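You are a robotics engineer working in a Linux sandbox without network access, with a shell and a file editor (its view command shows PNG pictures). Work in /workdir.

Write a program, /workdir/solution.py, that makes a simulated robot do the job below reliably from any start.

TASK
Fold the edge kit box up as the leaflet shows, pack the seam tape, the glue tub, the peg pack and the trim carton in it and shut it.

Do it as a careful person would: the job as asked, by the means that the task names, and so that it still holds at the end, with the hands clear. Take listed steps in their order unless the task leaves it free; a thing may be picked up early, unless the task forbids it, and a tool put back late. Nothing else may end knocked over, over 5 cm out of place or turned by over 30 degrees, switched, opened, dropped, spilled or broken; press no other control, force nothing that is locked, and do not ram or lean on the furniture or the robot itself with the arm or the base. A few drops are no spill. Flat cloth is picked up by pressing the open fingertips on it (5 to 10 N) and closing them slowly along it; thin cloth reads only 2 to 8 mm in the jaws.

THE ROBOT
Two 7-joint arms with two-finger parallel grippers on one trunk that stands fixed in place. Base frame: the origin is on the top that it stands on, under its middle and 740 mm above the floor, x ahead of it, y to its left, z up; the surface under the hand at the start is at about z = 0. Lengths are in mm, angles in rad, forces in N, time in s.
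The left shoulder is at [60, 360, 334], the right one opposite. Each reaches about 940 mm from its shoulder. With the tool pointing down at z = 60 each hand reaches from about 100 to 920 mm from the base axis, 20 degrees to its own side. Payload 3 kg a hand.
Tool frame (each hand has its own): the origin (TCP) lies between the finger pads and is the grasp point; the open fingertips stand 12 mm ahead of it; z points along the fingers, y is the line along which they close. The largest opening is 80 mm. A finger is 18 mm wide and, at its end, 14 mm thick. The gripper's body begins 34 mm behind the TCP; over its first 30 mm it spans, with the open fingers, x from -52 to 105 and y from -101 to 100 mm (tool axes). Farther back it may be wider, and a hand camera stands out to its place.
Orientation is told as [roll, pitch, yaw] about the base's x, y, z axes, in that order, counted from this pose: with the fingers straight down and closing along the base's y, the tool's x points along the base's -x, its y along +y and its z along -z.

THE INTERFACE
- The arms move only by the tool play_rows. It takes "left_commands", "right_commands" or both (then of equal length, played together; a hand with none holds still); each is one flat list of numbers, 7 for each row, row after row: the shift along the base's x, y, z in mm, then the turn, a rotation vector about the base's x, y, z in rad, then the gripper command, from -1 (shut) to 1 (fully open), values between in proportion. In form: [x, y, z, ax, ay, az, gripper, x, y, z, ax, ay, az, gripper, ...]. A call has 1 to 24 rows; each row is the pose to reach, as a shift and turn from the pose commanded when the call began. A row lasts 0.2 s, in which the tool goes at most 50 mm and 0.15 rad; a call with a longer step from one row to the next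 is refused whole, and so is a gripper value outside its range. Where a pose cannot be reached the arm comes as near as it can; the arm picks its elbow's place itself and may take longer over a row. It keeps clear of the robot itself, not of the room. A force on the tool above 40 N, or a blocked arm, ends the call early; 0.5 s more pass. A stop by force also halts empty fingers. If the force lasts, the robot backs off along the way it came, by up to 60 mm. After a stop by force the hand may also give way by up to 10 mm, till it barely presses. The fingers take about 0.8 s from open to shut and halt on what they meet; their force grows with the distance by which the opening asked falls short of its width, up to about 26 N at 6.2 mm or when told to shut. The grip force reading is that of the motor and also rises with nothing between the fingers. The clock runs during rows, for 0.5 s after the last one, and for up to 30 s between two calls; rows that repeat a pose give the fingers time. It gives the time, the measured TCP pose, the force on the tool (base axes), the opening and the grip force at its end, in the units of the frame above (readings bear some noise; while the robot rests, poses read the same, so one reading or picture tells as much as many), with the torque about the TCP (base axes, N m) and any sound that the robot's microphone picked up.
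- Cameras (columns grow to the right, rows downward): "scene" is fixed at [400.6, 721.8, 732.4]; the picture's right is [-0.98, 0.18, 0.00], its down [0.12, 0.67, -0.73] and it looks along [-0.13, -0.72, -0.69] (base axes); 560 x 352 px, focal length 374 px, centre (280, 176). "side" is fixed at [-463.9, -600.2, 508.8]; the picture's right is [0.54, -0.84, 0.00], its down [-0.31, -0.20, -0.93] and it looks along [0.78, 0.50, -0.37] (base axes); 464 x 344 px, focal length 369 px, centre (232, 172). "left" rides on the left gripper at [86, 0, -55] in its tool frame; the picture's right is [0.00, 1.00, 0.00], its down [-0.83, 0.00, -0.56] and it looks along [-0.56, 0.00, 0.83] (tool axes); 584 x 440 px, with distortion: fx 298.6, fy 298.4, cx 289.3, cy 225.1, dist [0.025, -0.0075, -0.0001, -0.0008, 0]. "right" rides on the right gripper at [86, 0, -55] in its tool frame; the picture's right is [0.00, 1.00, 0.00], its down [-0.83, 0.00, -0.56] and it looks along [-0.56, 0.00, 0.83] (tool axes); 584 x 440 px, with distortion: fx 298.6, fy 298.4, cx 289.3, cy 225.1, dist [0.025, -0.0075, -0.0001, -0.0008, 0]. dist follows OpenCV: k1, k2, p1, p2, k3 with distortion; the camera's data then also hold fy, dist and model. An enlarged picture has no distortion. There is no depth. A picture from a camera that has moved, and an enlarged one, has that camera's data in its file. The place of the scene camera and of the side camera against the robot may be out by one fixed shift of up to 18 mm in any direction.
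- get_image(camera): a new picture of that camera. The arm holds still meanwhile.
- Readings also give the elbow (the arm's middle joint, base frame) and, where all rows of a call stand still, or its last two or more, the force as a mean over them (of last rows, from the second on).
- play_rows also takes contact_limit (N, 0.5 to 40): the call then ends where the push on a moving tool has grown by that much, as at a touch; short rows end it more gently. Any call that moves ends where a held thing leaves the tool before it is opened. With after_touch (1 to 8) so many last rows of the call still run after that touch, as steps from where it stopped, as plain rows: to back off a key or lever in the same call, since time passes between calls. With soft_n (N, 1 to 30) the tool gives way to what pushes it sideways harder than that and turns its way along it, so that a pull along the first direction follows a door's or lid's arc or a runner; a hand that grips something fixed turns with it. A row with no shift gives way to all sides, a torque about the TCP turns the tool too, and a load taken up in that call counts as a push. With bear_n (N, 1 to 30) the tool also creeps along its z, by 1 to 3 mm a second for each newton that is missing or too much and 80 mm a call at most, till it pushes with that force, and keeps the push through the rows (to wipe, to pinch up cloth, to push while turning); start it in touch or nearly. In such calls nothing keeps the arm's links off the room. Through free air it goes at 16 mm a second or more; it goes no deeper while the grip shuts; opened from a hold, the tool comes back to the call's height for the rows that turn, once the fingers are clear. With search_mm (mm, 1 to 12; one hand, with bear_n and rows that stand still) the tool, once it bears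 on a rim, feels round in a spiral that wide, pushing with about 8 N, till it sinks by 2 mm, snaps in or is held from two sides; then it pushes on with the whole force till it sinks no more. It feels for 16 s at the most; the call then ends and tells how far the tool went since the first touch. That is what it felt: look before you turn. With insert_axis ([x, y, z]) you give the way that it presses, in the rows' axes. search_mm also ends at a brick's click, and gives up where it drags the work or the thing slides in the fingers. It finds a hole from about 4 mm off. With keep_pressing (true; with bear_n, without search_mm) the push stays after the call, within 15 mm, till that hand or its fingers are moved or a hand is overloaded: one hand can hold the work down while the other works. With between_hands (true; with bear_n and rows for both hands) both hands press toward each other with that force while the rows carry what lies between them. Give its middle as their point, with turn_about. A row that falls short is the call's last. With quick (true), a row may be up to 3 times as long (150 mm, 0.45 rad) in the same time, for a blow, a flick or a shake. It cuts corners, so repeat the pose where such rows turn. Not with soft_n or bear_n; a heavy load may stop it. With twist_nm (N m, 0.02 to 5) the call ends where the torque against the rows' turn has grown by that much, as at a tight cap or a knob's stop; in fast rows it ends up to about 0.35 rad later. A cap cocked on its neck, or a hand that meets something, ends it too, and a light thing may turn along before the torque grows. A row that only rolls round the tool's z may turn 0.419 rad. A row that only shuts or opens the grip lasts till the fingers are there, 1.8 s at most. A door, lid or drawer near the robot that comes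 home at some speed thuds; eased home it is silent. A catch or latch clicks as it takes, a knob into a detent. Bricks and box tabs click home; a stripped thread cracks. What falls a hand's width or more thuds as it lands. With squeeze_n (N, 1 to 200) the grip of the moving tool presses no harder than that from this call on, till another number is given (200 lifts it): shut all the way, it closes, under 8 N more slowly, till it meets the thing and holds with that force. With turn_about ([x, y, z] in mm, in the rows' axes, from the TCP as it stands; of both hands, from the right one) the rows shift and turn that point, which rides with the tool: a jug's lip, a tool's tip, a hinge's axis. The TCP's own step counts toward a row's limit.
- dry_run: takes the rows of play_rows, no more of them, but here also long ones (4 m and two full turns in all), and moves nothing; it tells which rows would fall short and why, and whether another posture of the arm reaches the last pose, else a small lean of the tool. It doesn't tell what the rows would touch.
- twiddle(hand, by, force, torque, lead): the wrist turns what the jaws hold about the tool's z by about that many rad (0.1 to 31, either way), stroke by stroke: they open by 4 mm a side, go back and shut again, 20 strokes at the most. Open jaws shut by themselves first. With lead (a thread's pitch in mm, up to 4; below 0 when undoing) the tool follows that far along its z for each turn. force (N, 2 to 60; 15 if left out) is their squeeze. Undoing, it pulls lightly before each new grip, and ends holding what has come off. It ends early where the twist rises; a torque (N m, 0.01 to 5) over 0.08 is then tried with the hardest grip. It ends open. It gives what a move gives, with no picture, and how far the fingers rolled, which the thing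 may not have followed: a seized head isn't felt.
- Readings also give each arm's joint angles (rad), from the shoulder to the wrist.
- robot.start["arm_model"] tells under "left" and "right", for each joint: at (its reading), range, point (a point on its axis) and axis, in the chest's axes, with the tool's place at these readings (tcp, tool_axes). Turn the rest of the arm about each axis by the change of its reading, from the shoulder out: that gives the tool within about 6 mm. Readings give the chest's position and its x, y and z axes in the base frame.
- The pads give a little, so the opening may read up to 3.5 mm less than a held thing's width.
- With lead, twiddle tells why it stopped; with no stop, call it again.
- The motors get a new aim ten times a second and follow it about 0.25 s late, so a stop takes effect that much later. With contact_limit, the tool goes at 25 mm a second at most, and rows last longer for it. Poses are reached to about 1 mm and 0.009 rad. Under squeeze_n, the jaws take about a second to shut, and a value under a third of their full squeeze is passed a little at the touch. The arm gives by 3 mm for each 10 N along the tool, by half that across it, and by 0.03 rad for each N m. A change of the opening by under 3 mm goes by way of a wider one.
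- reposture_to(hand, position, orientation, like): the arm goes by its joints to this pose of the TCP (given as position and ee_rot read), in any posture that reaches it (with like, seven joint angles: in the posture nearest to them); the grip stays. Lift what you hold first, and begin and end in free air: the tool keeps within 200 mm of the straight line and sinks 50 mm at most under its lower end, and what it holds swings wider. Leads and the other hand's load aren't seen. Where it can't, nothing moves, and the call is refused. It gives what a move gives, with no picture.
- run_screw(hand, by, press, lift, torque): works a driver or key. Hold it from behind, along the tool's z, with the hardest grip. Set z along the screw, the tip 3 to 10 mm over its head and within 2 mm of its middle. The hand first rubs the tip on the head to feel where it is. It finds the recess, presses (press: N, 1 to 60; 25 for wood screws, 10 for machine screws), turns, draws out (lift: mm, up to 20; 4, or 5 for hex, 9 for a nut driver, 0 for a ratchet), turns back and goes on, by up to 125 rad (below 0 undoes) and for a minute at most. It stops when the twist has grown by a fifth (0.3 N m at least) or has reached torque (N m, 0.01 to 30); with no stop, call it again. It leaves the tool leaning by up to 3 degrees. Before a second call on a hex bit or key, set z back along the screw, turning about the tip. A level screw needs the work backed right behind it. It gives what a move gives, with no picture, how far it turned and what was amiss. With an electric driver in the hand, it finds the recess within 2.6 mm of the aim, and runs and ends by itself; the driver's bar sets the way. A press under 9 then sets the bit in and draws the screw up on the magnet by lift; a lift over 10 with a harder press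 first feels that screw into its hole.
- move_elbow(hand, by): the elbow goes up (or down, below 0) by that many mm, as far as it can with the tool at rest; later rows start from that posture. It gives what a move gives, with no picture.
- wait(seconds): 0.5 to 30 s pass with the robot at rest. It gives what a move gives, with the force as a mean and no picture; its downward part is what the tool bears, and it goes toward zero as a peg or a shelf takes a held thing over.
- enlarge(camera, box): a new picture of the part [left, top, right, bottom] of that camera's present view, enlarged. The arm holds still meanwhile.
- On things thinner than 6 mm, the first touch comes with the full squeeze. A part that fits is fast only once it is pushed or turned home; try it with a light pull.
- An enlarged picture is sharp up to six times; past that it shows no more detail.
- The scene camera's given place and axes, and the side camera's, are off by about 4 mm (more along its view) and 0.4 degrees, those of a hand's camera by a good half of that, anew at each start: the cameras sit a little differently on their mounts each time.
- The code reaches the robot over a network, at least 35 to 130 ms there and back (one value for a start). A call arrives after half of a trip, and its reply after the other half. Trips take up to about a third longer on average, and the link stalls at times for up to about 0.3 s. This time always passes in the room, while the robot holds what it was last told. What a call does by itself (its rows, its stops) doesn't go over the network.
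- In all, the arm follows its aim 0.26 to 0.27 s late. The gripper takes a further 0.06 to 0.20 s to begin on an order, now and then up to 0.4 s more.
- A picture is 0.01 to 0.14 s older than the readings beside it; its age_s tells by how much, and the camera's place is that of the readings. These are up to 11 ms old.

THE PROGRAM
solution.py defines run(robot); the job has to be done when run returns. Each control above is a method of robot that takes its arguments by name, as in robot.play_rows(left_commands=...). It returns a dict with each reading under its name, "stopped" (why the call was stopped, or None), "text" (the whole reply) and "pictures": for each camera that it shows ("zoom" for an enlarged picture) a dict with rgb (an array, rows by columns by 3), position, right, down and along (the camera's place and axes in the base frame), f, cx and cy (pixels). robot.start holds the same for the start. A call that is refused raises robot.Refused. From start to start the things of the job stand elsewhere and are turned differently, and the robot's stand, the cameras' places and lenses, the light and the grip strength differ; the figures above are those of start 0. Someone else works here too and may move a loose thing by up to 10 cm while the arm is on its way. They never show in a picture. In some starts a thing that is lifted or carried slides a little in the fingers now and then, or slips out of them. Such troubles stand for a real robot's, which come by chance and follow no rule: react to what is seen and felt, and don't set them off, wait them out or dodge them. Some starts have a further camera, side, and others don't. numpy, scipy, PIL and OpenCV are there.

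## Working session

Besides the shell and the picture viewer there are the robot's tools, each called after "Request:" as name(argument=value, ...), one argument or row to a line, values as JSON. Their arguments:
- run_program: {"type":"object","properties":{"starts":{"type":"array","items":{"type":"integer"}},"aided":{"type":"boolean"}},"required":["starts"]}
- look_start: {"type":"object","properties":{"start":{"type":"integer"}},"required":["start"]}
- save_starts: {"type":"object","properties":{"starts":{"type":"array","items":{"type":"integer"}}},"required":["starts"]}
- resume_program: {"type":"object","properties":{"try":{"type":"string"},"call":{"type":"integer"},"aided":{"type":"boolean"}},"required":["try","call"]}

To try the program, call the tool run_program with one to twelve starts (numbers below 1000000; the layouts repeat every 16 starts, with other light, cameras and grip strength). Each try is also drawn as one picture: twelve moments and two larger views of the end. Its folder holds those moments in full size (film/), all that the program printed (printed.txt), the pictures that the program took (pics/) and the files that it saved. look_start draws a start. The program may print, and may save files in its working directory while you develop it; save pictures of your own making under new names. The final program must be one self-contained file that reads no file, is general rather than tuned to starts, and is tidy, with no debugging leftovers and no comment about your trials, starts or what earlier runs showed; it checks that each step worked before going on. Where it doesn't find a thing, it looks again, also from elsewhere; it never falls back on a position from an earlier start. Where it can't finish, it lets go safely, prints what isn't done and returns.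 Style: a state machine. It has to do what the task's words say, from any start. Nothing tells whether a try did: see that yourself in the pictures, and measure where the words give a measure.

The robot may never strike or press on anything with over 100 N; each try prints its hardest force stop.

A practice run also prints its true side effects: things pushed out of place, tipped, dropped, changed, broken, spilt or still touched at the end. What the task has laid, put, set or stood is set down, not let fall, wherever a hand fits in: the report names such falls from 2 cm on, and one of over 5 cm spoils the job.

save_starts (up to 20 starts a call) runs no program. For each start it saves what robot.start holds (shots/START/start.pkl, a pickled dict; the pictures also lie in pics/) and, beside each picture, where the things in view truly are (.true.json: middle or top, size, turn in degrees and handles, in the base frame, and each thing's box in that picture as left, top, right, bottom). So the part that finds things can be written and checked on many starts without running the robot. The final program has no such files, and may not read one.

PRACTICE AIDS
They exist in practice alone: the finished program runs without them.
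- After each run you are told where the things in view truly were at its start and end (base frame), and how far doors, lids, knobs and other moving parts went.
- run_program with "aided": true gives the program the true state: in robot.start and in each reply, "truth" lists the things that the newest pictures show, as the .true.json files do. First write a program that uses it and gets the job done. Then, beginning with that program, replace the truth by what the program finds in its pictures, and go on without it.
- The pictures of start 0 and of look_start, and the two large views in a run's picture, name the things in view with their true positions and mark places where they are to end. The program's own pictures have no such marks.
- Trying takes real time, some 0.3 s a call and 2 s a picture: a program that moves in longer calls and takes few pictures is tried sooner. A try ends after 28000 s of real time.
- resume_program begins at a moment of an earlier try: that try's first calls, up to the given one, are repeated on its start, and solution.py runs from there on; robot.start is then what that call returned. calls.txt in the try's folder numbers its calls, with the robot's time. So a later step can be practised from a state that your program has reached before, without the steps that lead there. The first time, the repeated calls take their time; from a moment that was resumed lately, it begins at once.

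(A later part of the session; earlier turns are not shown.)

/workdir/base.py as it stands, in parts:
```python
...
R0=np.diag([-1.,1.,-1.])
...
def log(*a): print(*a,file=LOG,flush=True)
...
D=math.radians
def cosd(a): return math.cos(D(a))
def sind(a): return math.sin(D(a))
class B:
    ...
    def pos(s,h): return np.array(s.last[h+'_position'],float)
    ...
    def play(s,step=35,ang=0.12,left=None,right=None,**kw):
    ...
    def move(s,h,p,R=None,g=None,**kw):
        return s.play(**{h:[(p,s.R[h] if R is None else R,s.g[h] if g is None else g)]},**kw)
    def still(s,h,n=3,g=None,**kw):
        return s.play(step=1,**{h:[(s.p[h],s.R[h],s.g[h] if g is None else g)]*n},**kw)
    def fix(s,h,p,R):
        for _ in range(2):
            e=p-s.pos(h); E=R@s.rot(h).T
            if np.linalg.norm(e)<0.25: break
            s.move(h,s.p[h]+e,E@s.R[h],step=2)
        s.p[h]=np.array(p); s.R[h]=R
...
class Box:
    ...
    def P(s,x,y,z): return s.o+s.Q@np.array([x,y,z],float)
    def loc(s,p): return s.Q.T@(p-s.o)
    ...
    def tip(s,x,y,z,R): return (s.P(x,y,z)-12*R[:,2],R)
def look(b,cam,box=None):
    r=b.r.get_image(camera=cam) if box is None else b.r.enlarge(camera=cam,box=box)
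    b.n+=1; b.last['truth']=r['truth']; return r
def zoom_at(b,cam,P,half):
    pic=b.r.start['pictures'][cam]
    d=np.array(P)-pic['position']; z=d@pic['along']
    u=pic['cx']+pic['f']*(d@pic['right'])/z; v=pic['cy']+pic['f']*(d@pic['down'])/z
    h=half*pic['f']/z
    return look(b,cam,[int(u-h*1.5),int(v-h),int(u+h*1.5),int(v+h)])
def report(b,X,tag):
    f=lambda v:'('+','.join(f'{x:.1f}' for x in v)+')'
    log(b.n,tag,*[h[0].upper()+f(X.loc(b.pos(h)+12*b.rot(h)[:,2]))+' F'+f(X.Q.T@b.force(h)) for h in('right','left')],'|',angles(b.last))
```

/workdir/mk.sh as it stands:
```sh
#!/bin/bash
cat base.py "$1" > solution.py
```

```bash
cd /workdir; cat > L.sh <<'EOF'
#!/bin/bash
cat $(ls -d /workdir/runs/* | tail -1)/log.txt | cut -c1-250
EOF
chmod +x L.sh; ./L.sh
```

```text
4 touch R(0.5,30.4,3.3) F(0.3,0.0,0.8) L(139.9,227.8,288.1) F(0.3,-0.3,-1.2) |  | box 248,110 -3
5 bear R(0.4,30.5,3.3) F(-0.2,0.6,3.8) L(139.9,227.8,288.1) F(0.0,0.1,0.0) |  | box 248,110 -3
7 drag R(43.7,-38.4,3.2) F(-3.0,1.9,6.9) L(139.9,227.8,288.1) F(0.3,0.3,-0.2) |  | box 272,82 -2
9 up R(111.2,-77.6,136.3) F(-0.0,0.6,0.0) L(118.8,253.5,288.1) F(-0.3,0.5,0.4) |  | box 272,81 -2
   NOTE ['stopped in row 8 (left hand): the force on the tool passed its limit at 40 N (the readings are from after the stop); the commanded pose is now the measured one']
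16 touch L R(111.2,-81.6,134.3) F(0.5,0.8,0.1) L(-54.0,43.2,6.8) F(-1.1,-0.3,1.7) |  | box 271,81 -2
17 bear R(111.2,-81.6,134.3) F(0.0,-0.1,-0.1) L(-53.5,43.4,4.8) F(-4.0,1.7,14.7) |  | box 272,81 -2
18 over R(152.3,-44.6,1.0) F(0.3,-0.1,0.3) L(-53.1,43.2,4.8) F(-2.4,2.8,18.9) |  | box 272,81 -2
19 touch R R(152.6,-44.4,0.3) F(0.0,-0.5,0.7) L(-53.1,43.2,4.8) F(-2.4,2.7,18.7) |  | box 272,81 -2
22 raise R(152.0,-40.3,0.6) F(-0.4,-0.8,-0.3) L(-53.1,43.2,4.8) F(-3.4,2.3,20.2) |  | box 272,81 -2
23 edge R(144.0,-40.6,0.8) F(0.3,0.1,-0.6) L(-53.1,43.2,4.8) F(-2.2,2.8,19.3) |  | box 272,81 -2
25 img R(144.0,-40.6,0.7) F(0.2,-0.1,0.2) L(-53.1,43.1,4.8) F(-2.7,2.3,19.7) |  | box 272,81 -2
26 a5 R(142.9,-40.2,4.6) F(1.0,-1.0,-1.1) L(-53.0,43.1,4.8) F(-2.7,2.1,19.2) |  | box 272,81 -2
27 a10 R(143.0,-40.5,9.4) F(-0.6,-0.6,-0.9) L(-53.0,43.1,4.8) F(-2.0,2.0,19.5) |  | box 272,81 -2
28 a20 R(139.9,-40.2,17.1) F(-0.2,-0.0,0.5) L(-53.0,43.1,4.8) F(-2.9,1.6,19.5) |  | box 272,81 -2
29 a30 R(137.0,-40.0,24.4) F(0.0,-0.5,0.7) L(-53.0,43.1,4.8) F(-2.2,1.7,19.8) |  | box 272,81 -2
30 a45 R(129.1,-39.6,34.9) F(0.6,1.3,-0.6) L(-53.0,43.1,4.8) F(-2.1,1.8,19.7) |  | box 272,81 -2
32 img R(129.1,-39.6,34.9) F(0.6,1.3,-0.6) L(-53.0,43.1,4.8) F(-2.1,1.8,19.7) |  | box 272,81 -2
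35 x124 R(124.2,-40.1,25.3) F(0.1,-0.0,-0.1) L(-52.9,43.1,4.8) F(-2.4,1.9,19.5) |  | box 272,81 -2
36   back R(150.9,-39.3,24.7) F(-0.1,-0.3,-0.1) L(-52.9,43.0,4.8) F(-1.8,1.7,18.9) |  | box 272,81 -2
38 x118 R(118.2,-40.2,25.2) F(-0.1,0.2,0.0) L(-52.9,43.0,4.8) F(-2.0,1.8,19.4) |  | box 272,81 -2
39   back R(149.6,-39.6,25.3) F(-0.0,0.6,-0.2) L(-52.9,43.0,4.8) F(-1.9,2.0,19.9) |  | box 272,81 -2
41 x110 R(110.5,-39.6,25.0) F(0.0,-0.2,0.1) L(-52.7,43.0,5.0) F(-1.5,1.6,19.5) |  | box 272,81 -2
42   back R(150.6,-40.2,25.1) F(-0.2,-0.2,-0.8) L(-52.7,42.9,5.0) F(-1.6,2.0,19.4) |  | box 272,81 -2
44 x102 R(102.3,-40.0,24.5) F(0.2,-0.0,-0.0) L(-52.7,42.9,5.0) F(-1.6,1.7,19.4) |  | box 272,81 -2
45   back R(150.1,-41.1,24.7) F(0.2,0.6,0.3) L(-52.7,42.9,5.0) F(-1.6,0.8,19.9) |  | box 272,81 -2
48 x96 R(95.5,-39.6,24.9) F(0.2,0.0,-0.0) L(-52.6,42.9,5.0) F(-1.4,1.3,19.5) |  | box 272,81 -2
49   back R(149.7,-40.2,25.1) F(-0.1,-0.1,-0.4) L(-52.6,42.8,5.0) F(-1.4,1.4,19.4) |  | box 272,81 -2
50 img R(149.7,-40.2,25.1) F(-0.1,-0.1,-0.4) L(-52.6,42.8,5.0) F(-1.4,1.4,19.4) |  | box 272,81 -2
```

```bash
cd /workdir; cat > e.py <<'EOF'
def run(robot):
    b=B(robot); X=Box(robot.start)
    rep=lambda t:report(b,X,t)
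    b.move('left',[400,330,300],R0,-1)
    R=X.R(0)
    b.play(right=[([350,-200,250],R0,1),X.tip(0,30,100,R),X.tip(0,30,10,R)])
    b.move('right',*X.tip(0,30,-2,R),contact_limit=3,step=2); rep('touch')
    b.still('right',4,bear_n=4); rep('bear')
    b.move('right',[310,30,b.p['right'][2]],R0,step=10,ang=0.03); rep('drag')
    b.play(right=[([310,30,100],R0),([380,-150,150],R0,-1)])
    look(b,'scene'); X=Box(b.last); rep('up')
    RL=X.R(0,15,135)
    b.play(left=[([300,200,200],R0,-1),X.tip(-60,40,150,RL),X.tip(-60,40,14,RL)])
    b.move('left',*X.tip(-60,40,-2,RL),contact_limit=3,step=2); rep('touch L')
    b.still('left',4,bear_n=25,keep_pressing=True); rep('bear')
    RR=X.R(0)
    b.play(right=[X.tip(152,-40,100,RR),X.tip(152,-40,5,RR)]); rep('over')
    b.move('right',*X.tip(152,-40,0.6,RR)); b.fix('right',*X.tip(152,-40,0.6,RR)); rep('raise')
    b.move('right',*X.tip(140,-40,0.6,RR),contact_limit=3,step=1); rep('edge')
    q=X.loc(b.pos('right'))
    look(b,'right')
    x0=q[0]-9
    L=x0-86.5-1.5
    for a in (0,3,6,10,20,30,45):
        b.move('right',*X.tip(86.5+9+L*math.cos(D(a)),-40,0.6+L*math.sin(D(a)),RR),step=2); b.still('right'); rep(f'a{a}')
    zoom_at(b,'scene',X.P(100,0,0),100);look(b,'right'); rep('img')
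    b.move('right',*X.tip(135,-40,25,RR),step=2)
    for x in (124,118,110,102,96):
        b.move('right',*X.tip(x,-40,25,RR),step=2); b.still('right',5); rep(f'x{x}')
        b.move('right',*X.tip(150,-40,25,RR),step=10); rep(f'  back')
    look(b,'right'); rep('img')
EOF
./mk.sh e.py
```

```text
(no output)
```

Request:
run_program(
  starts=[13],
  aided=true,
)

```text
start 13: the program ran to its end; ended at 88 s after 49 calls; force stops 1, the hardest at 40 N; side effects: none; picture: runs/008_start13/film.png
truly, at the start (base frame, mm): edge kit box middle [248.0, 110.0, 2.0], turned -3.0 degrees; seam tape middle [357.0, -331.0, 10.0], turned -104.0 degrees; edge kit box inside top [248.0, 111.0, 3.0], turned -3.0 degrees; glue tub middle [120.0, -241.0, 12.0], turned 35.0 degrees; peg pack middle [468.0, -205.0, 11.0], turned 139.0 degrees; trim carton middle [295.0, -225.0, 10.0], turned -98.0 degrees; fabric bolt middle [464.0, -480.0, 20.0], turned -89.0 degrees; box leaflet middle [577.0, 152.0, 133.0], turned -91.0 degrees; edge kit box right front ear middle [353.0, -4.0, 2.0], turned to -0.0 degrees (shut 90.0, open 0.0); edge kit box right side middle [359.0, 104.0, 2.0], turned to 0.0 degrees (shut 90.0, open 0.0)
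truly, at the end (base frame, mm): edge kit box middle [243.0, 110.0, 2.0], turned -4.0 degrees; seam tape middle [357.0, -331.0, 10.0], turned -104.0 degrees; edge kit box inside top [244.0, 111.0, 3.0], turned -4.0 degrees; glue tub middle [120.0, -241.0, 12.0], turned 35.0 degrees; peg pack middle [468.0, -205.0, 11.0], turned 139.0 degrees; trim carton middle [295.0, -225.0, 10.0], turned -98.0 degrees; edge kit box right side middle [354.0, 102.0, 2.0], turned to -0.0 degrees (shut 90.0, open 0.0); edge kit box right front ear middle [347.0, -5.0, 2.0], turned to 0.0 degrees (shut 90.0, open 0.0); edge kit box right back ear middle [361.0, 207.0, 2.0], turned to 0.0 degrees (shut 90.0, open 0.0); edge kit box back wall middle [251.0, 216.0, 2.0], turned to -0.0 degrees (shut 90.0, open 0.0); edge kit box front wall middle [236.0, 3.0, 2.0], turned to 0.0 degrees (shut 90.0, open 0.0); edge kit box wall top middle [234.0, -24.0, 2.0], turned to -0.0 degrees (shut 90.0, open 0.0); box leaflet middle [577.0, 152.0, 133.0], turned -91.0 degrees; edge kit box inner wall middle [232.0, -52.0, 2.0], turned to -0.0 degrees (shut 90.0, open 0.0); edge kit box left back ear middle [140.0, 223.0, 2.0], turned to 0.0 degrees (shut 90.0, open 0.0); edge kit box lid middle [258.0, 316.0, 2.0], turned to 0.0 degrees (shut 90.0, open 0.0)
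truly, parts that move: edge kit box right front ear turns from 90 (shut) to 0 (open) degrees: -0 at the start, -0 to -0 on the way, 0 at the end; edge kit box right side turns from 90 (shut) to 0 (open) degrees: 0 at the start, 0 to 0 on the way, -0 at the end; edge kit box right lid wing turns from 90 (shut) to 0 (open) degrees: 0 at the start, 0 to 0 on the way, 0 at the end; edge kit box right back ear turns from 90 (shut) to 0 (open) degrees: 0 at the start, 0 to 0 on the way, 0 at the end; edge kit box lid turns from 90 (shut) to 0 (open) degrees: 0 at the start, 0 to 0 on the way, 0 at the end; edge kit box lid flap turns from 90 (shut) to 0 (open) degrees: 0 at the start, 0 to 0 on the way, 0 at the end; edge kit box back wall turns from 90 (shut) to 0 (open) degrees: -0 at the start, -0 to -0 on the way, -0 at the end; edge kit box left lid wing turns from 90 (shut) to 0 (open) degrees: 0 at the start, 0 to 0 on the way, 0 at the end
```

```bash
cd /workdir; ./L.sh
```

```text
4 touch R(0.5,30.4,3.3) F(0.3,0.0,0.8) L(139.9,227.8,288.1) F(0.3,-0.3,-1.2) |  | box 248,110 -3
5 bear R(0.4,30.5,3.3) F(-0.2,0.6,3.8) L(139.9,227.8,288.1) F(0.0,0.1,0.0) |  | box 248,110 -3
   NOTE ['stopped in row 4 (right hand): the force on the tool passed its limit at 40 N (the readings are from after the stop); the commanded pose is now the measured one']
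6 drag R(5.7,20.3,3.4) F(-0.1,-0.3,-0.5) L(140.0,227.6,288.1) F(0.9,0.4,-0.6) |  | box 249,108 -3
8 up R(145.0,-249.9,137.7) F(0.7,-0.7,0.5) L(138.9,229.8,288.1) F(0.3,0.3,0.3) |  | box 249,108 -3
   NOTE ['left hand out of reach, approached as far as the arm can: row 8 (row 8: joint 2, 4 at its end (1 is at the shoulder); short by 12.0 mm and 0.035 rad)']
   NOTE ['left hand out of reach, approached as far as the arm can: row 4 (row 4: joint 2, 4 at its end (1 is at the shoulder); short by 3.0 mm and 0.0 rad)']
10 touch L R(144.9,-249.8,137.6) F(-0.4,-0.3,0.1) L(10.9,73.6,171.1) F(0.3,0.1,-0.9) |  | box 249,108 -3
   NOTE ['left hand out of reach, approached as far as the arm can: row 2 (row 2: joint 2, 4 at its end (1 is at the shoulder); short by 0.0 mm and 0.0 rad)']
11 bear R(144.9,-249.8,137.6) F(0.1,-0.1,-0.0) L(11.8,72.6,163.9) F(0.2,-0.1,-0.4) |  | box 249,108 -3
12 over R(151.8,-39.8,5.3) F(0.2,-0.5,0.4) L(12.5,71.7,155.3) F(-0.2,-0.4,0.1) |  | box 249,108 -3
13 raise R(152.0,-39.8,0.6) F(-0.1,-0.0,-0.5) L(12.5,71.7,155.3) F(-0.1,-0.2,0.2) |  | box 249,108 -3
14 edge R(140.5,-39.9,0.4) F(-0.0,0.8,1.0) L(12.5,71.7,155.3) F(-0.5,0.1,-0.1) |  | box 246,109 -4
17 a0 R(139.1,-40.0,0.4) F(0.0,-0.4,-0.1) L(12.5,71.7,155.3) F(-0.0,-0.3,-0.2) |  | box 244,109 -4
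19 a3 R(139.0,-39.7,2.8) F(-0.2,-0.0,-0.1) L(12.5,71.7,155.3) F(-0.2,0.0,-0.1) |  | box 243,110 -4
21 a6 R(139.0,-39.9,5.1) F(-0.0,0.2,-0.0) L(12.5,71.7,155.3) F(0.0,0.2,0.0) |  | box 243,110 -4
23 a10 R(138.9,-39.9,8.5) F(0.2,-0.0,0.4) L(12.5,71.7,155.3) F(-0.3,0.1,0.1) |  | box 243,110 -4
25 a20 R(136.7,-39.4,15.2) F(-0.0,0.0,-0.2) L(12.5,71.7,155.3) F(0.1,0.2,-0.1) |  | box 243,110 -4
27 a30 R(133.7,-39.8,22.4) F(-0.1,-0.0,-0.0) L(12.5,71.7,155.3) F(-0.0,0.1,0.1) |  | box 243,110 -4
29 a45 R(126.7,-39.8,31.0) F(-0.1,-0.0,0.0) L(12.5,71.7,155.3) F(-0.2,-0.3,0.0) |  | box 243,110 -4
31 img R(126.7,-39.8,31.0) F(-0.1,-0.0,0.0) L(12.5,71.7,155.3) F(-0.2,-0.3,0.0) |  | box 243,110 -4
34 x124 R(123.9,-39.5,24.7) F(-0.3,0.1,-0.1) L(12.5,71.7,155.3) F(0.2,-0.0,-0.1) |  | box 243,110 -4
35   back R(150.5,-39.1,25.2) F(0.0,0.0,-0.3) L(12.5,71.7,155.3) F(-0.4,0.2,-1.1) |  | box 243,110 -4
37 x118 R(118.6,-39.5,25.0) F(0.1,0.2,0.2) L(12.5,71.7,155.3) F(-0.0,-0.1,-0.2) |  | box 243,110 -4
38   back R(150.2,-39.7,25.3) F(0.6,0.3,-0.5) L(12.5,71.7,155.3) F(-0.3,-0.1,-0.4) |  | box 243,110 -4
40 x110 R(110.6,-39.3,25.1) F(-0.0,0.2,-0.0) L(12.5,71.7,155.3) F(-0.0,0.1,0.1) |  | box 243,110 -4
41   back R(150.2,-39.9,24.7) F(0.1,-0.2,0.1) L(12.5,71.7,155.3) F(0.0,-0.6,0.3) |  | box 243,110 -4
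43 x102 R(102.2,-39.4,24.9) F(0.2,-0.0,-0.0) L(12.5,71.7,155.3) F(-0.2,-0.1,-0.0) |  | box 243,110 -4
44   back R(150.3,-40.0,24.8) F(0.6,0.5,-0.2) L(12.5,71.7,155.3) F(0.3,0.0,-0.3) |  | box 243,110 -4
47 x96 R(96.0,-39.5,24.8) F(-0.0,-0.2,-0.1) L(12.5,71.7,155.3) F(-0.1,-0.1,-0.2) |  | box 243,110 -4
48   back R(149.8,-39.4,25.4) F(0.9,0.2,0.5) L(12.5,71.7,155.3) F(0.1,-0.9,-0.3) |  | box 243,110 -4
49 img R(149.8,-39.4,25.4) F(0.9,0.2,0.5) L(12.5,71.7,155.3) F(0.1,-0.9,-0.3) |  | box 243,110 -4
```

```bash
cd /workdir
cat > e.py <<'EOF'
def run(robot):
    b=B(robot); X=Box(robot.start)
    rep=lambda t:report(b,X,t)
    b.move('right',[380,-400,250],R0,-1)
    RL=X.R(0,15,135)
    b.play(left=[([380,0,300],R0,-1),X.tip(-60,40,150,RL),X.tip(-60,40,14,RL)])
    b.move('left',*X.tip(-60,40,-2,RL),contact_limit=3,step=2); rep('touch L')
    b.still('left',4,bear_n=25,keep_pressing=True); rep('bear')
    RR=X.R(0)
    b.play(right=[X.tip(152,-40,100,RR),X.tip(152,-40,5,RR)]); rep('over')
    b.move('right',*X.tip(152,-40,0.6,RR)); b.fix('right',*X.tip(152,-40,0.6,RR)); rep('raise')
    b.move('right',*X.tip(140,-40,0.6,RR),contact_limit=3,step=1); rep('edge')
    q=X.loc(b.pos('right'))
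    look(b,'right')
    x0=q[0]-9
    L=x0-86.5-1.5
    for a in (0,3,6,10,20,30,45):
        b.move('right',*X.tip(86.5+9+L*math.cos(D(a)),-40,0.6+L*math.sin(D(a)),RR),step=2); b.still('right'); rep(f'a{a}')
    zoom_at(b,'scene',X.P(100,0,0),100);look(b,'right'); rep('img')
    b.move('right',*X.tip(135,-40,25,RR),step=2)
    for x in (124,118,110,102,96):
        b.move('right',*X.tip(x,-40,25,RR),step=2); b.still('right',5); rep(f'x{x}')
        b.move('right',*X.tip(150,-40,25,RR),step=10); rep(f'  back')
    look(b,'right'); rep('img')
EOF
./mk.sh e.py
```

```text
(no output)
```

Request:
run_program(
  starts=[1],
  aided=true,
)

```text
start 1: the program ran to its end; ended at 80 s after 44 calls; force stops 0; side effects: edge box is still touched; picture: runs/009_start1/film.png
truly, at the start (base frame, mm): edge kit box middle [246.0, -175.0, 2.0], turned 19.0 degrees; seam tape middle [248.0, -511.0, 10.0], turned 173.0 degrees; edge kit box inside top [245.0, -173.0, 3.0], turned 19.0 degrees; glue tub middle [141.0, -576.0, 12.0], turned -8.0 degrees; peg pack middle [412.0, -487.0, 11.0], turned 135.0 degrees; trim carton middle [255.0, -629.0, 10.0], turned 100.0 degrees; box leaflet middle [570.0, -217.0, 133.0], turned -91.0 degrees; edge kit box right back ear middle [316.0, -39.0, 2.0], turned to 0.0 degrees (shut 90.0, open 0.0); edge kit box inner wall middle [299.0, -328.0, 2.0], turned to 0.0 degrees (shut 90.0, open 0.0); edge kit box right side middle [351.0, -138.0, 2.0], turned to 0.0 degrees (shut 90.0, open 0.0); edge kit box wall top middle [290.0, -302.0, 2.0], turned to -0.0 degrees (shut 90.0, open 0.0); edge kit box right front ear middle [386.0, -240.0, 2.0], turned to -0.0 degrees (shut 90.0, open 0.0); edge kit box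 right lid wing middle [272.0, 57.0, 2.0], turned to 0.0 degrees (shut 90.0, open 0.0); edge kit box front wall middle [280.0, -275.0, 2.0], turned to -0.0 degrees (shut 90.0, open 0.0); edge kit box left front ear middle [176.0, -313.0, 2.0], turned to -0.0 degrees (shut 90.0, open 0.0); edge kit box back wall middle [211.0, -75.0, 2.0], turned to -0.0 degrees (shut 90.0, open 0.0)
truly, at the end (base frame, mm): edge kit box middle [247.0, -178.0, 2.0], turned 19.0 degrees; seam tape middle [248.0, -511.0, 10.0], turned 173.0 degrees; edge kit box inside top [246.0, -177.0, 3.0], turned 19.0 degrees; glue tub middle [141.0, -576.0, 12.0], turned -8.0 degrees; peg pack middle [412.0, -487.0, 11.0], turned 135.0 degrees; trim carton middle [255.0, -629.0, 10.0], turned 100.0 degrees; edge kit box right side middle [352.0, -142.0, 2.0], turned to 0.0 degrees (shut 90.0, open 0.0); edge kit box left side middle [142.0, -215.0, 2.0], turned to 0.2 degrees (shut 90.0, open 0.0); edge kit box left back ear middle [107.0, -115.0, 2.0], turned to 0.3 degrees (shut 90.0, open 0.0); edge kit box right front ear middle [387.0, -243.0, 2.0], turned to -0.0 degrees (shut 90.0, open 0.0); edge kit box back wall middle [211.0, -78.0, 2.0], turned to 0.2 degrees (shut 90.0, open 0.0); edge kit box right back ear middle [316.0, -42.0, 2.0], turned to 0.1 degrees (shut 90.0, open 0.0); edge kit box left front ear middle [177.0, -316.0, 2.0], turned to -0.0 degrees (shut 90.0, open 0.0); edge kit box front wall middle [282.0, -279.0, 2.0], turned to -0.0 degrees (shut 90.0, open 0.0); edge kit box left lid wing middle [82.0, -13.0, 2.0], turned to 0.0 degrees (shut 90.0, open 0.0); box leaflet middle [570.0, -217.0, 133.0], turned -91.0 degrees
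truly, parts that move: edge kit box right back ear turns from 90 (shut) to 0 (open) degrees: 0 at the start, 0 to 0.1 on the way, 0.1 at the end; edge kit box inner wall turns from 90 (shut) to 0 (open) degrees: 0 at the start, 0 to 0 on the way, -0 at the end; edge kit box right side turns from 90 (shut) to 0 (open) degrees: 0 at the start, 0 to 0 on the way, 0 at the end; edge kit box wall top turns from 90 (shut) to 0 (open) degrees: -0 at the start, -0 to -0 on the way, -0 at the end; edge kit box right front ear turns from 90 (shut) to 0 (open) degrees: -0 at the start, -0 to -0 on the way, -0 at the end; edge kit box right lid wing turns from 90 (shut) to 0 (open) degrees: 0 at the start, 0 to 0 on the way, 0 at the end; edge kit box front wall turns from 90 (shut) to 0 (open) degrees: -0 at the start, -0 to -0 on the way, -0 at the end; edge kit box left front ear turns from 90 (shut) to 0 (open) degrees: -0 at the start, -0 to -0 on the way, -0 at the end
```

```bash
cd /workdir; ./L.sh
```

```text
3 touch L R(53.8,-257.0,237.9) F(-0.1,-0.6,0.0) L(-59.3,39.4,7.1) F(0.5,-0.2,1.2) |  | box 245,-175 19
4 bear R(53.8,-257.0,238.0) F(0.0,0.2,0.0) L(-59.6,38.4,4.8) F(0.8,7.3,18.4) |  | box 246,-176 19
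5 over R(150.9,-40.2,5.3) F(-1.1,1.1,-0.9) L(-59.5,37.9,4.7) F(-1.0,9.7,23.8) |  | box 246,-177 19
8 raise R(152.1,-39.9,0.4) F(0.3,0.5,1.4) L(-59.5,37.4,4.7) F(-1.6,8.7,22.1) |  | box 246,-177 19
9 edge R(150.2,-40.0,0.4) F(0.1,0.3,0.2) L(-59.4,37.3,4.8) F(-1.4,7.6,22.4) |  | box 246,-177 19
12 a0 R(149.3,-38.9,0.2) F(0.2,-0.3,-0.1) L(-59.5,37.1,5.0) F(-0.8,7.5,22.9) |  | box 246,-177 19
14 a3 R(149.1,-39.6,3.0) F(-0.1,0.2,-0.1) L(-59.4,37.0,5.0) F(-1.0,6.8,22.6) |  | box 246,-177 19
16 a6 R(148.2,-39.8,5.9) F(0.0,0.1,-0.3) L(-59.4,37.0,4.9) F(-0.3,7.5,25.0) |  | box 246,-177 19
18 a10 R(148.2,-39.8,9.6) F(0.1,0.2,-0.2) L(-59.4,36.9,4.9) F(-0.4,7.4,24.9) |  | box 246,-177 19
20 a20 R(146.2,-40.3,18.4) F(-0.3,0.2,-0.2) L(-59.4,36.8,4.9) F(-0.2,7.1,24.7) |  | box 246,-178 19
22 a30 R(141.8,-40.8,27.3) F(-0.1,-0.2,0.0) L(-59.4,36.6,4.9) F(-0.6,6.6,24.6) |  | box 246,-178 19
24 a45 R(132.3,-40.1,37.9) F(-0.1,-0.2,0.2) L(-59.7,36.6,4.8) F(-0.3,6.3,24.7) |  | box 246,-178 19
26 img R(132.3,-40.1,37.9) F(-0.1,-0.2,0.2) L(-59.7,36.6,4.8) F(-0.3,6.3,24.7) |  | box 246,-178 19
29 x124 R(123.9,-40.1,24.1) F(0.0,-0.3,-0.1) L(-59.7,36.5,4.8) F(-0.4,6.0,24.2) |  | box 246,-178 19
30   back R(149.8,-40.3,24.4) F(-0.0,-0.3,0.0) L(-59.6,36.4,4.8) F(0.1,5.4,23.6) |  | box 246,-178 19
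32 x118 R(118.4,-40.5,24.5) F(-0.2,0.0,-0.1) L(-59.7,36.3,4.8) F(-0.3,5.3,24.2) |  | box 246,-178 19
33   back R(149.0,-39.9,23.9) F(0.2,0.3,0.4) L(-59.7,36.3,4.8) F(-0.3,5.7,24.3) |  | box 246,-178 19
35 x110 R(110.1,-40.2,24.5) F(0.1,0.0,0.3) L(-59.6,36.1,4.8) F(-0.2,4.9,24.2) |  | box 246,-178 19
36   back R(150.7,-40.7,24.6) F(0.5,-0.9,0.2) L(-59.6,36.1,4.8) F(0.3,4.6,24.0) |  | box 246,-178 19
38 x102 R(102.0,-40.0,25.0) F(-0.1,0.1,0.1) L(-59.3,35.8,4.7) F(-0.3,4.4,24.0) |  | box 247,-178 19
39   back R(150.4,-40.6,25.3) F(-0.2,-1.4,0.8) L(-59.3,35.7,4.7) F(-0.0,4.6,24.4) |  | box 247,-178 19
42 x96 R(95.4,-41.0,24.5) F(0.0,-0.1,0.0) L(-59.4,35.6,4.7) F(-0.2,3.6,23.9) |  | box 247,-178 19
43   back R(149.7,-40.4,24.3) F(-0.3,0.2,-0.5) L(-59.4,35.6,4.7) F(-0.7,3.8,23.8) |  | box 247,-178 19
44 img R(149.7,-40.4,24.3) F(-0.3,0.2,-0.5) L(-59.4,35.6,4.7) F(-0.7,3.8,23.8) |  | box 247,-178 19
```

```bash
cd /workdir; cat > e.py <<'EOF'
def run(robot):
    b=B(robot); X=Box(robot.start)
    rep=lambda t:report(b,X,t)
    b.move('right',[380,-400,250],R0,-1)
    RL=X.R(0,0,135)
    b.play(left=[([380,0,300],R0,-1),X.tip(-70,40,150,RL),X.tip(-70,40,10,RL)])
    b.move('left',*X.tip(-70,40,-2,RL),contact_limit=3,step=2); rep('touch L')
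    b.still('left',4,bear_n=20,keep_pressing=True); rep('bear')
    RR=X.R(0)
    b.play(right=[X.tip(150,-40,100,RR),X.tip(150,-40,6,RR)]); rep('over')
    b.move('right',*X.tip(150,-40,1.4,RR),step=2); b.fix('right',*X.tip(150,-40,1.4,RR)); rep('raise')
    ax=[float(v) for v in X.Q@[-1,0,0]]
    try:
        b.still('right',8,bear_n=5,insert_axis=ax); rep('edge')
        look(b,'right')
        for i in range(4):
            b.move('right',b.p['right']+[0,0,4],step=1,bear_n=4,insert_axis=ax); rep('up')
    except robot.Refused as e:
        log(e)
        b.move('right',*X.tip(140,-40,1.4,RR),contact_limit=3,step=1); rep('edge')
        q=X.loc(b.pos('right'))
        look(b,'right')
        x0=q[0]-9
        L=x0-86.5-1.5
        for a in (0,3,6,10,20,30,45):
            b.move('right',*X.tip(86.5+9+L*math.cos(D(a)),-40,1.4+L*math.sin(D(a)),RR),step=2); b.still('right'); rep(f'a{a}')
    zoom_at(b,'scene',X.P(100,0,0),100);look(b,'right'); rep('img')
    b.move('right',*X.tip(135,-40,20,RR),step=2)
    for x in (124,118,110,102,96):
        b.move('right',*X.tip(x,-40,20,RR),step=2); b.still('right',5); rep(f'x{x}')
        b.move('right',*X.tip(150,-40,20,RR),step=10); rep(f'  back')
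    look(b,'right'); rep('img')
EOF
./mk.sh e.py
```

```text
(no output)
```

Request:
run_program(
  starts=[1],
  aided=true,
)

```text
start 1: the program ran to its end; ended at 68 s after 34 calls; force stops 0; side effects: edge box is still touched; picture: runs/010_start1/film.png
truly, at the start (base frame, mm): edge kit box middle [246.0, -175.0, 2.0], turned 19.0 degrees; seam tape middle [248.0, -511.0, 10.0], turned 173.0 degrees; edge kit box inside top [245.0, -173.0, 3.0], turned 19.0 degrees; glue tub middle [141.0, -576.0, 12.0], turned -8.0 degrees; peg pack middle [412.0, -487.0, 11.0], turned 135.0 degrees; trim carton middle [255.0, -629.0, 10.0], turned 100.0 degrees; box leaflet middle [570.0, -217.0, 133.0], turned -91.0 degrees; edge kit box right back ear middle [316.0, -39.0, 2.0], turned to 0.0 degrees (shut 90.0, open 0.0); edge kit box inner wall middle [299.0, -328.0, 2.0], turned to 0.0 degrees (shut 90.0, open 0.0); edge kit box right side middle [351.0, -138.0, 2.0], turned to 0.0 degrees (shut 90.0, open 0.0); edge kit box wall top middle [290.0, -302.0, 2.0], turned to -0.0 degrees (shut 90.0, open 0.0); edge kit box right front ear middle [386.0, -240.0, 2.0], turned to -0.0 degrees (shut 90.0, open 0.0); edge kit box right lid wing middle [272.0, 57.0, 2.0], turned to 0.0 degrees (shut 90.0, open 0.0); edge kit box front wall middle [280.0, -275.0, 2.0], turned to -0.0 degrees (shut 90.0, open 0.0); edge kit box left front ear middle [176.0, -313.0, 2.0], turned to -0.0 degrees (shut 90.0, open 0.0); edge kit box back wall middle [211.0, -75.0, 2.0], turned to -0.0 degrees (shut 90.0, open 0.0)
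truly, at the end (base frame, mm): edge kit box middle [246.0, -177.0, 2.0], turned 19.0 degrees; seam tape middle [248.0, -511.0, 10.0], turned 173.0 degrees; edge kit box inside top [245.0, -176.0, 3.0], turned 19.0 degrees; glue tub middle [141.0, -576.0, 12.0], turned -8.0 degrees; peg pack middle [412.0, -487.0, 11.0], turned 135.0 degrees; trim carton middle [255.0, -629.0, 10.0], turned 100.0 degrees; edge kit box left side middle [141.0, -214.0, 2.0], turned to 0.1 degrees (shut 90.0, open 0.0); edge kit box right side middle [351.0, -141.0, 2.0], turned to 1.1 degrees (shut 90.0, open 0.0); edge kit box left back ear middle [107.0, -114.0, 2.0], turned to 0.2 degrees (shut 90.0, open 0.0); edge kit box right front ear middle [386.0, -243.0, 2.0], turned to -0.0 degrees (shut 90.0, open 0.0); edge kit box back wall middle [211.0, -77.0, 2.0], turned to 0.1 degrees (shut 90.0, open 0.0); edge kit box right back ear middle [316.0, -41.0, 2.0], turned to 0.0 degrees (shut 90.0, open 0.0); edge kit box left front ear middle [176.0, -315.0, 2.0], turned to -0.0 degrees (shut 90.0, open 0.0); edge kit box front wall middle [281.0, -278.0, 2.0], turned to -0.0 degrees (shut 90.0, open 0.0); edge kit box left lid wing middle [82.0, -11.0, 2.0], turned to 0.0 degrees (shut 90.0, open 0.0); box leaflet middle [570.0, -217.0, 133.0], turned -91.0 degrees
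truly, parts that move: edge kit box right back ear turns from 90 (shut) to 0 (open) degrees: 0 at the start, 0 to 0 on the way, 0 at the end; edge kit box inner wall turns from 90 (shut) to 0 (open) degrees: 0 at the start, 0 to 0 on the way, -0 at the end; edge kit box right side turns from 90 (shut) to 0 (open) degrees: 0 at the start, 0 to 1.1 on the way, 1.1 at the end; edge kit box wall top turns from 90 (shut) to 0 (open) degrees: -0 at the start, -0 to -0 on the way, -0 at the end; edge kit box right front ear turns from 90 (shut) to 0 (open) degrees: -0 at the start, -0 to -0 on the way, -0 at the end; edge kit box right lid wing turns from 90 (shut) to 0 (open) degrees: 0 at the start, 0 to 0 on the way, 0 at the end; edge kit box front wall turns from 90 (shut) to 0 (open) degrees: -0 at the start, -0 to -0 on the way, -0 at the end; edge kit box left front ear turns from 90 (shut) to 0 (open) degrees: -0 at the start, -0 to -0 on the way, -0 at the end
```

```bash
cd /workdir; ./L.sh
```

```text
3 touch L R(53.8,-257.0,237.9) F(-0.1,-0.6,0.0) L(-70.3,39.4,3.3) F(0.2,0.7,0.9) |  | box 246,-175 19
4 bear R(53.8,-257.0,238.0) F(0.1,0.0,0.2) L(-70.3,38.8,3.2) F(1.1,5.8,17.5) |  | box 246,-176 19
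5 over R(149.7,-40.8,6.3) F(-0.9,-0.1,-0.1) L(-70.2,38.6,3.2) F(1.2,5.9,18.7) |  | box 246,-176 19
8 raise R(149.3,-39.8,0.8) F(0.3,0.6,1.0) L(-70.3,38.5,3.2) F(2.0,5.7,18.6) |  | box 246,-176 19
9 edge R(143.3,-40.5,1.2) F(2.8,-0.8,0.0) L(-70.9,38.3,3.0) F(0.7,4.9,19.1) |  | box 246,-177 19
11 up R(142.4,-39.8,4.8) F(-0.1,0.0,0.6) L(-70.9,38.2,3.0) F(0.8,4.4,19.3) | Rside=1 | box 246,-177 19
12 up R(136.7,-39.8,8.3) F(0.0,0.6,0.5) L(-70.9,38.2,3.0) F(0.2,5.2,18.1) | Rside=1 | box 246,-177 19
13 up R(131.1,-39.9,13.1) F(-0.3,-0.1,0.1) L(-70.9,38.2,3.0) F(0.0,4.7,18.9) | Rside=1 | box 246,-177 19
14 up R(125.4,-40.0,16.7) F(0.9,0.4,0.9) L(-70.9,38.1,3.0) F(0.3,3.9,18.9) | Rside=1 | box 246,-177 19
16 img R(125.4,-40.0,16.7) F(0.9,0.4,0.9) L(-70.9,38.1,3.0) F(0.3,3.9,18.9) | Rside=1 | box 246,-177 19
19 x124 R(124.9,-40.4,20.5) F(-0.2,0.3,0.1) L(-70.9,38.0,3.0) F(-0.8,5.4,19.2) | Rside=1 | box 246,-177 19
20   back R(150.5,-40.5,20.8) F(0.4,-0.7,-0.5) L(-70.9,38.0,3.0) F(-0.7,4.1,19.1) | Rside=1 | box 246,-177 19
22 x118 R(118.0,-40.4,20.5) F(-0.0,0.0,-0.3) L(-70.9,37.9,3.0) F(-0.7,4.6,18.9) | Rside=1 | box 246,-177 19
23   back R(149.6,-40.1,20.3) F(-0.6,0.1,-0.1) L(-70.9,37.8,3.0) F(-0.6,4.7,18.4) | Rside=1 | box 246,-177 19
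25 x110 R(110.0,-39.9,19.9) F(-0.1,0.2,0.1) L(-70.6,37.8,3.1) F(-0.4,3.6,20.7) | Rside=1 | box 246,-177 19
26   back R(150.4,-40.7,20.4) F(0.7,-0.1,-0.5) L(-70.6,37.8,3.1) F(-0.5,3.0,19.9) | Rside=1 | box 246,-177 19
28 x102 R(102.0,-40.1,20.7) F(0.0,0.0,0.1) L(-70.7,37.7,3.1) F(-0.5,3.1,20.3) | Rside=1 | box 246,-177 19
29   back R(150.1,-39.2,20.6) F(-0.3,0.1,0.1) L(-70.6,37.7,3.1) F(-0.7,2.3,20.5) | Rside=1 | box 246,-177 19
32 x96 R(97.0,-39.7,20.3) F(0.1,-0.0,0.1) L(-70.6,37.6,3.1) F(-0.4,2.8,20.1) | Rside=1 | box 246,-177 19
33   back R(150.5,-39.7,20.1) F(0.5,0.2,-0.1) L(-70.6,37.5,3.1) F(-0.2,2.1,20.0) | Rside=1 | box 246,-177 19
34 img R(150.5,-39.7,20.1) F(0.5,0.2,-0.1) L(-70.6,37.5,3.1) F(-0.2,2.1,20.0) | Rside=1 | box 246,-177 19
```

```bash
cd /workdir; cat > e.py <<'EOF'
def run(robot):
    b=B(robot); X=Box(robot.start)
    rep=lambda t:report(b,X,t)
    b.move('right',[380,-400,250],R0,-1)
    RL=X.R(0,0,135)
    b.play(left=[([380,0,300],R0,-1),X.tip(-70,40,150,RL),X.tip(-70,40,10,RL)])
    b.move('left',*X.tip(-70,40,-2,RL),contact_limit=3,step=2); rep('touch L')
    b.still('left',4,bear_n=25,keep_pressing=True); rep('bear')
    RR=X.R(0)
    b.play(right=[X.tip(150,0,100,RR),X.tip(150,0,6,RR)]); rep('over')
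    look(b,'right')
    ax=[float(v) for v in X.Q@[-1,0,0]]
    for F in (7,11):
        b.move('right',*X.tip(149,0,6,RR),step=10)
        b.move('right',*X.tip(149,0,1.0,RR),step=2); b.fix('right',*X.tip(149,0,1.0,RR)); rep('raise')
        b.still('right',12,bear_n=F,insert_axis=ax); rep('edge')
        for i in range(8):
            b.move('right',b.p['right']+[0,0,1],step=0.5,bear_n=F,insert_axis=ax); rep('up')
            if X.loc(b.pos('right'))[0]<138: break
        zoom_at(b,'scene',X.P(100,0,0),60);look(b,'right'); rep('img')
        b.move('right',b.p['right']+X.Q@[15,0,0],step=5); rep('off')
EOF
./mk.sh e.py
```

```text
(no output)
```

Request:
run_program(
  starts=[1],
  aided=true,
)

```text
start 1: the program ran to its end; ended at 48 s after 38 calls; force stops 0; side effects: edge box is still touched; picture: runs/011_start1/film.png
truly, at the start (base frame, mm): edge kit box middle [246.0, -175.0, 2.0], turned 19.0 degrees; seam tape middle [248.0, -511.0, 10.0], turned 173.0 degrees; edge kit box inside top [245.0, -173.0, 3.0], turned 19.0 degrees; glue tub middle [141.0, -576.0, 12.0], turned -8.0 degrees; peg pack middle [412.0, -487.0, 11.0], turned 135.0 degrees; trim carton middle [255.0, -629.0, 10.0], turned 100.0 degrees; box leaflet middle [570.0, -217.0, 133.0], turned -91.0 degrees; edge kit box right back ear middle [316.0, -39.0, 2.0], turned to 0.0 degrees (shut 90.0, open 0.0); edge kit box inner wall middle [299.0, -328.0, 2.0], turned to 0.0 degrees (shut 90.0, open 0.0); edge kit box right side middle [351.0, -138.0, 2.0], turned to 0.0 degrees (shut 90.0, open 0.0); edge kit box wall top middle [290.0, -302.0, 2.0], turned to -0.0 degrees (shut 90.0, open 0.0); edge kit box right front ear middle [386.0, -240.0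, 2.0], turned to -0.0 degrees (shut 90.0, open 0.0); edge kit box right lid wing middle [272.0, 57.0, 2.0], turned to 0.0 degrees (shut 90.0, open 0.0); edge kit box front wall middle [280.0, -275.0, 2.0], turned to -0.0 degrees (shut 90.0, open 0.0); edge kit box left front ear middle [176.0, -313.0, 2.0], turned to -0.0 degrees (shut 90.0, open 0.0); edge kit box back wall middle [211.0, -75.0, 2.0], turned to -0.0 degrees (shut 90.0, open 0.0)
truly, at the end (base frame, mm): edge kit box middle [244.0, -178.0, 2.0], turned 19.0 degrees; seam tape middle [248.0, -511.0, 10.0], turned 173.0 degrees; edge kit box inside top [244.0, -177.0, 3.0], turned 19.0 degrees; glue tub middle [141.0, -576.0, 12.0], turned -8.0 degrees; peg pack middle [412.0, -487.0, 11.0], turned 135.0 degrees; trim carton middle [255.0, -629.0, 10.0], turned 100.0 degrees; edge kit box right side middle [349.0, -142.0, 2.0], turned to 0.1 degrees (shut 90.0, open 0.0); edge kit box left side middle [139.0, -214.0, 2.0], turned to 0.2 degrees (shut 90.0, open 0.0); edge kit box left back ear middle [105.0, -114.0, 2.0], turned to 0.2 degrees (shut 90.0, open 0.0); edge kit box back wall middle [210.0, -78.0, 2.0], turned to 0.2 degrees (shut 90.0, open 0.0); edge kit box right back ear middle [315.0, -42.0, 2.0], turned to 0.0 degrees (shut 90.0, open 0.0); edge kit box right front ear middle [384.0, -244.0, 2.0], turned to -0.0 degrees (shut 90.0, open 0.0); edge kit box left front ear middle [174.0, -316.0, 2.0], turned to -0.0 degrees (shut 90.0, open 0.0); edge kit box front wall middle [279.0, -279.0, 2.0], turned to -0.0 degrees (shut 90.0, open 0.0); edge kit box left lid wing middle [81.0, -12.0, 2.0], turned to 0.0 degrees (shut 90.0, open 0.0); edge kit box lid middle [177.0, 18.0,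 2.0], turned to -0.1 degrees (shut 90.0, open 0.0)
truly, parts that move: edge kit box right back ear turns from 90 (shut) to 0 (open) degrees: 0 at the start, 0 to 0 on the way, 0 at the end; edge kit box inner wall turns from 90 (shut) to 0 (open) degrees: 0 at the start, 0 to 0 on the way, 0 at the end; edge kit box right side turns from 90 (shut) to 0 (open) degrees: 0 at the start, 0 to 9 on the way, 0.1 at the end; edge kit box wall top turns from 90 (shut) to 0 (open) degrees: -0 at the start, -0 to -0 on the way, -0 at the end; edge kit box right front ear turns from 90 (shut) to 0 (open) degrees: -0 at the start, -0 to -0 on the way, -0 at the end; edge kit box right lid wing turns from 90 (shut) to 0 (open) degrees: 0 at the start, 0 to 0 on the way, 0 at the end; edge kit box front wall turns from 90 (shut) to 0 (open) degrees: -0 at the start, -0 to -0 on the way, -0 at the end; edge kit box left front ear turns from 90 (shut) to 0 (open) degrees: -0 at the start, -0 to -0 on the way, -0 at the end
```

```bash
cd /workdir; ./L.sh
```

```text
3 touch L R(53.8,-257.0,237.9) F(-0.1,-0.6,0.0) L(-70.3,39.4,3.3) F(0.2,0.7,0.9) |  | box 246,-175 19
4 bear R(53.8,-257.0,238.0) F(0.1,0.0,0.2) L(-70.3,39.0,3.0) F(1.2,7.1,20.4) |  | box 246,-176 19
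5 over R(150.1,-0.6,6.3) F(-0.6,0.6,0.7) L(-70.2,38.7,2.9) F(1.4,8.4,23.8) |  | box 246,-176 19
10 raise R(148.9,-0.9,0.7) F(0.0,-0.2,-0.1) L(-70.2,38.5,2.9) F(1.3,8.0,24.0) |  | box 246,-176 19
11 edge R(143.4,-1.2,1.7) F(5.5,-1.2,0.2) L(-70.9,38.0,2.8) F(0.4,6.4,23.9) | Rside=1 | box 246,-177 19
12 up R(143.1,-1.4,2.9) F(8.0,-0.7,-0.7) L(-71.0,37.9,2.8) F(0.5,5.8,23.4) | Rside=2 | box 246,-177 19
13 up R(142.9,-1.6,3.6) F(5.5,-1.7,-0.9) L(-71.1,37.9,2.8) F(-0.3,4.7,23.3) | Rside=3 | box 245,-177 19
14 up R(142.9,-1.3,4.4) F(5.1,-0.5,-1.5) L(-71.3,37.8,2.8) F(-1.2,5.1,22.9) | Rside=4 | box 245,-177 19
15 up R(142.6,-1.8,5.1) F(7.4,-0.5,-1.5) L(-71.3,37.7,2.8) F(-1.2,4.4,23.9) | Rside=5 | box 245,-177 19
16 up R(142.7,-1.2,6.1) F(5.8,-0.6,-1.4) L(-71.4,37.6,2.8) F(-1.5,7.0,26.0) | Rside=5 | box 245,-177 19
17 up R(142.5,-0.8,7.0) F(6.0,-1.3,-0.5) L(-71.4,37.6,2.8) F(-2.5,5.0,24.9) | Rside=6 | box 245,-177 19
18 up R(142.3,-0.7,8.1) F(7.8,-2.0,-0.3) L(-71.5,37.7,2.8) F(-1.8,4.9,24.5) | Rside=6 | box 245,-177 19
19 up R(141.9,-0.9,9.0) F(5.5,-1.6,-1.5) L(-71.6,37.7,3.1) F(-2.4,4.5,25.7) | Rside=7 | box 245,-178 19
21 img R(141.9,-0.9,9.0) F(5.5,-1.6,-1.5) L(-71.6,37.7,3.1) F(-2.4,4.5,25.7) | Rside=7 | box 245,-178 19
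22 off R(154.6,-0.4,8.0) F(-0.3,0.9,-0.3) L(-71.7,37.6,3.1) F(-3.1,5.1,25.6) |  | box 245,-178 19
26 raise R(149.0,-0.6,1.7) F(0.2,0.3,-0.5) L(-71.7,37.6,3.1) F(-2.5,4.0,24.5) |  | box 245,-178 19
27 edge R(142.1,-1.2,3.6) F(9.0,-2.1,0.1) L(-71.9,37.5,3.1) F(-2.7,4.2,24.8) | Rside=2 | box 245,-178 19
28 up R(142.0,-1.4,4.1) F(9.7,-0.5,-0.6) L(-72.0,37.4,3.1) F(-3.6,4.3,25.1) | Rside=2 | box 245,-178 19
29 up R(141.8,-1.4,4.6) F(10.5,-2.1,0.0) L(-72.1,37.4,3.1) F(-3.1,3.5,24.7) | Rside=3 | box 245,-178 19
30 up R(141.6,-1.5,6.0) F(10.8,-2.4,-0.7) L(-72.1,37.4,3.1) F(-3.8,3.6,24.3) | Rside=5 | box 245,-178 19
31 up R(141.4,-1.4,7.1) F(10.0,-2.3,-1.0) L(-72.2,37.5,3.1) F(-3.4,4.2,25.1) | Rside=6 | box 245,-178 19
32 up R(141.2,-1.7,7.4) F(10.9,-2.6,-0.8) L(-72.5,37.4,3.0) F(-4.7,4.3,24.8) | Rside=6 | box 244,-178 19
33 up R(141.0,-1.1,8.9) F(10.6,-2.1,-1.1) L(-72.6,37.4,3.0) F(-3.8,3.4,24.1) | Rside=8 | box 244,-178 19
34 up R(140.9,-1.3,9.8) F(8.8,-0.5,-1.0) L(-72.6,37.4,3.0) F(-2.9,3.9,25.3) | Rside=9 | box 244,-178 19
35 up R(140.8,-1.1,10.1) F(10.0,-2.9,0.1) L(-72.6,37.4,3.0) F(-3.2,4.0,24.3) | Rside=9 | box 244,-178 19
37 img R(140.8,-1.1,10.1) F(10.0,-2.9,0.1) L(-72.6,37.4,3.0) F(-3.2,4.0,24.3) | Rside=9 | box 244,-178 19
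38 off R(151.0,-0.3,9.1) F(0.3,0.1,-0.1) L(-72.7,37.3,3.0) F(-4.0,3.8,24.9) |  | box 244,-178 19
```

```bash
cd /workdir; cat > e.py <<'EOF'
def run(robot):
    b=B(robot); X=Box(robot.start)
    rep=lambda t:report(b,X,t)
    b.move('right',[380,-400,250],R0,-1)
    RL=X.R(0,0,135)
    b.play(left=[([380,0,300],R0,-1),X.tip(-110,40,150,RL),X.tip(-110,40,10,RL)])
    RL=X.R(0,20,180)
    b.play(left=[X.tip(-70,40,14,RL)])
    b.move('left',*X.tip(-70,40,-2,RL),contact_limit=3,step=2); rep('touch L')
    b.still('left',4,bear_n=20,keep_pressing=True); rep('bear')
    RR=X.R(0)
    b.play(right=[X.tip(150,0,100,RR),X.tip(150,0,6,RR)]); rep('over')
    look(b,'right')
    ax=[float(v) for v in X.Q@[-1,0,0]]
    F=7
    b.move('right',*X.tip(149,0,1.2,RR),step=2); b.fix('right',*X.tip(149,0,1.2,RR)); rep('raise')
    b.still('right',12,bear_n=F,insert_axis=ax); rep('edge')
    for i in range(4):
        b.move('right',b.p['right']+[0,0,6],step=1,bear_n=F,insert_axis=ax); rep('up')
    look(b,'right')
    q=X.loc(b.pos('right'))
    b.move('right',*X.tip(q[0]-6,0,q[2]-12,RR),step=1);b.still('right',5); rep('in')
    b.move('right',*X.tip(q[0]-6,0,5,RR),step=2);b.still('right',5); rep('down')
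    for x in (124,116,108,100):
        b.move('right',*X.tip(x,0,5,RR),step=2); b.still('right',8); rep(f'x{x}')
        b.move('right',*X.tip(140,0,5,RR),step=5); rep(f'  back')
    b.move('right',*X.tip(105,0,5,RR),step=5)
    b.move('right',*X.tip(105,0,35,RR),step=5)
    for a in (90,105,120,135):
        b.move('right',*X.tip(86.5+10.5+35*cosd(a),0,1.5+35*sind(a),RR),step=2); b.still('right',8); rep(f'a{a}')
        b.move('right',*X.tip(130,0,30,RR),step=5); rep(f'  back')
    b.last=robot.wait(seconds=20); rep('waited')
    zoom_at(b,'scene',X.P(100,0,0),100)
EOF
./mk.sh e.py
```

```text
(no output)
```

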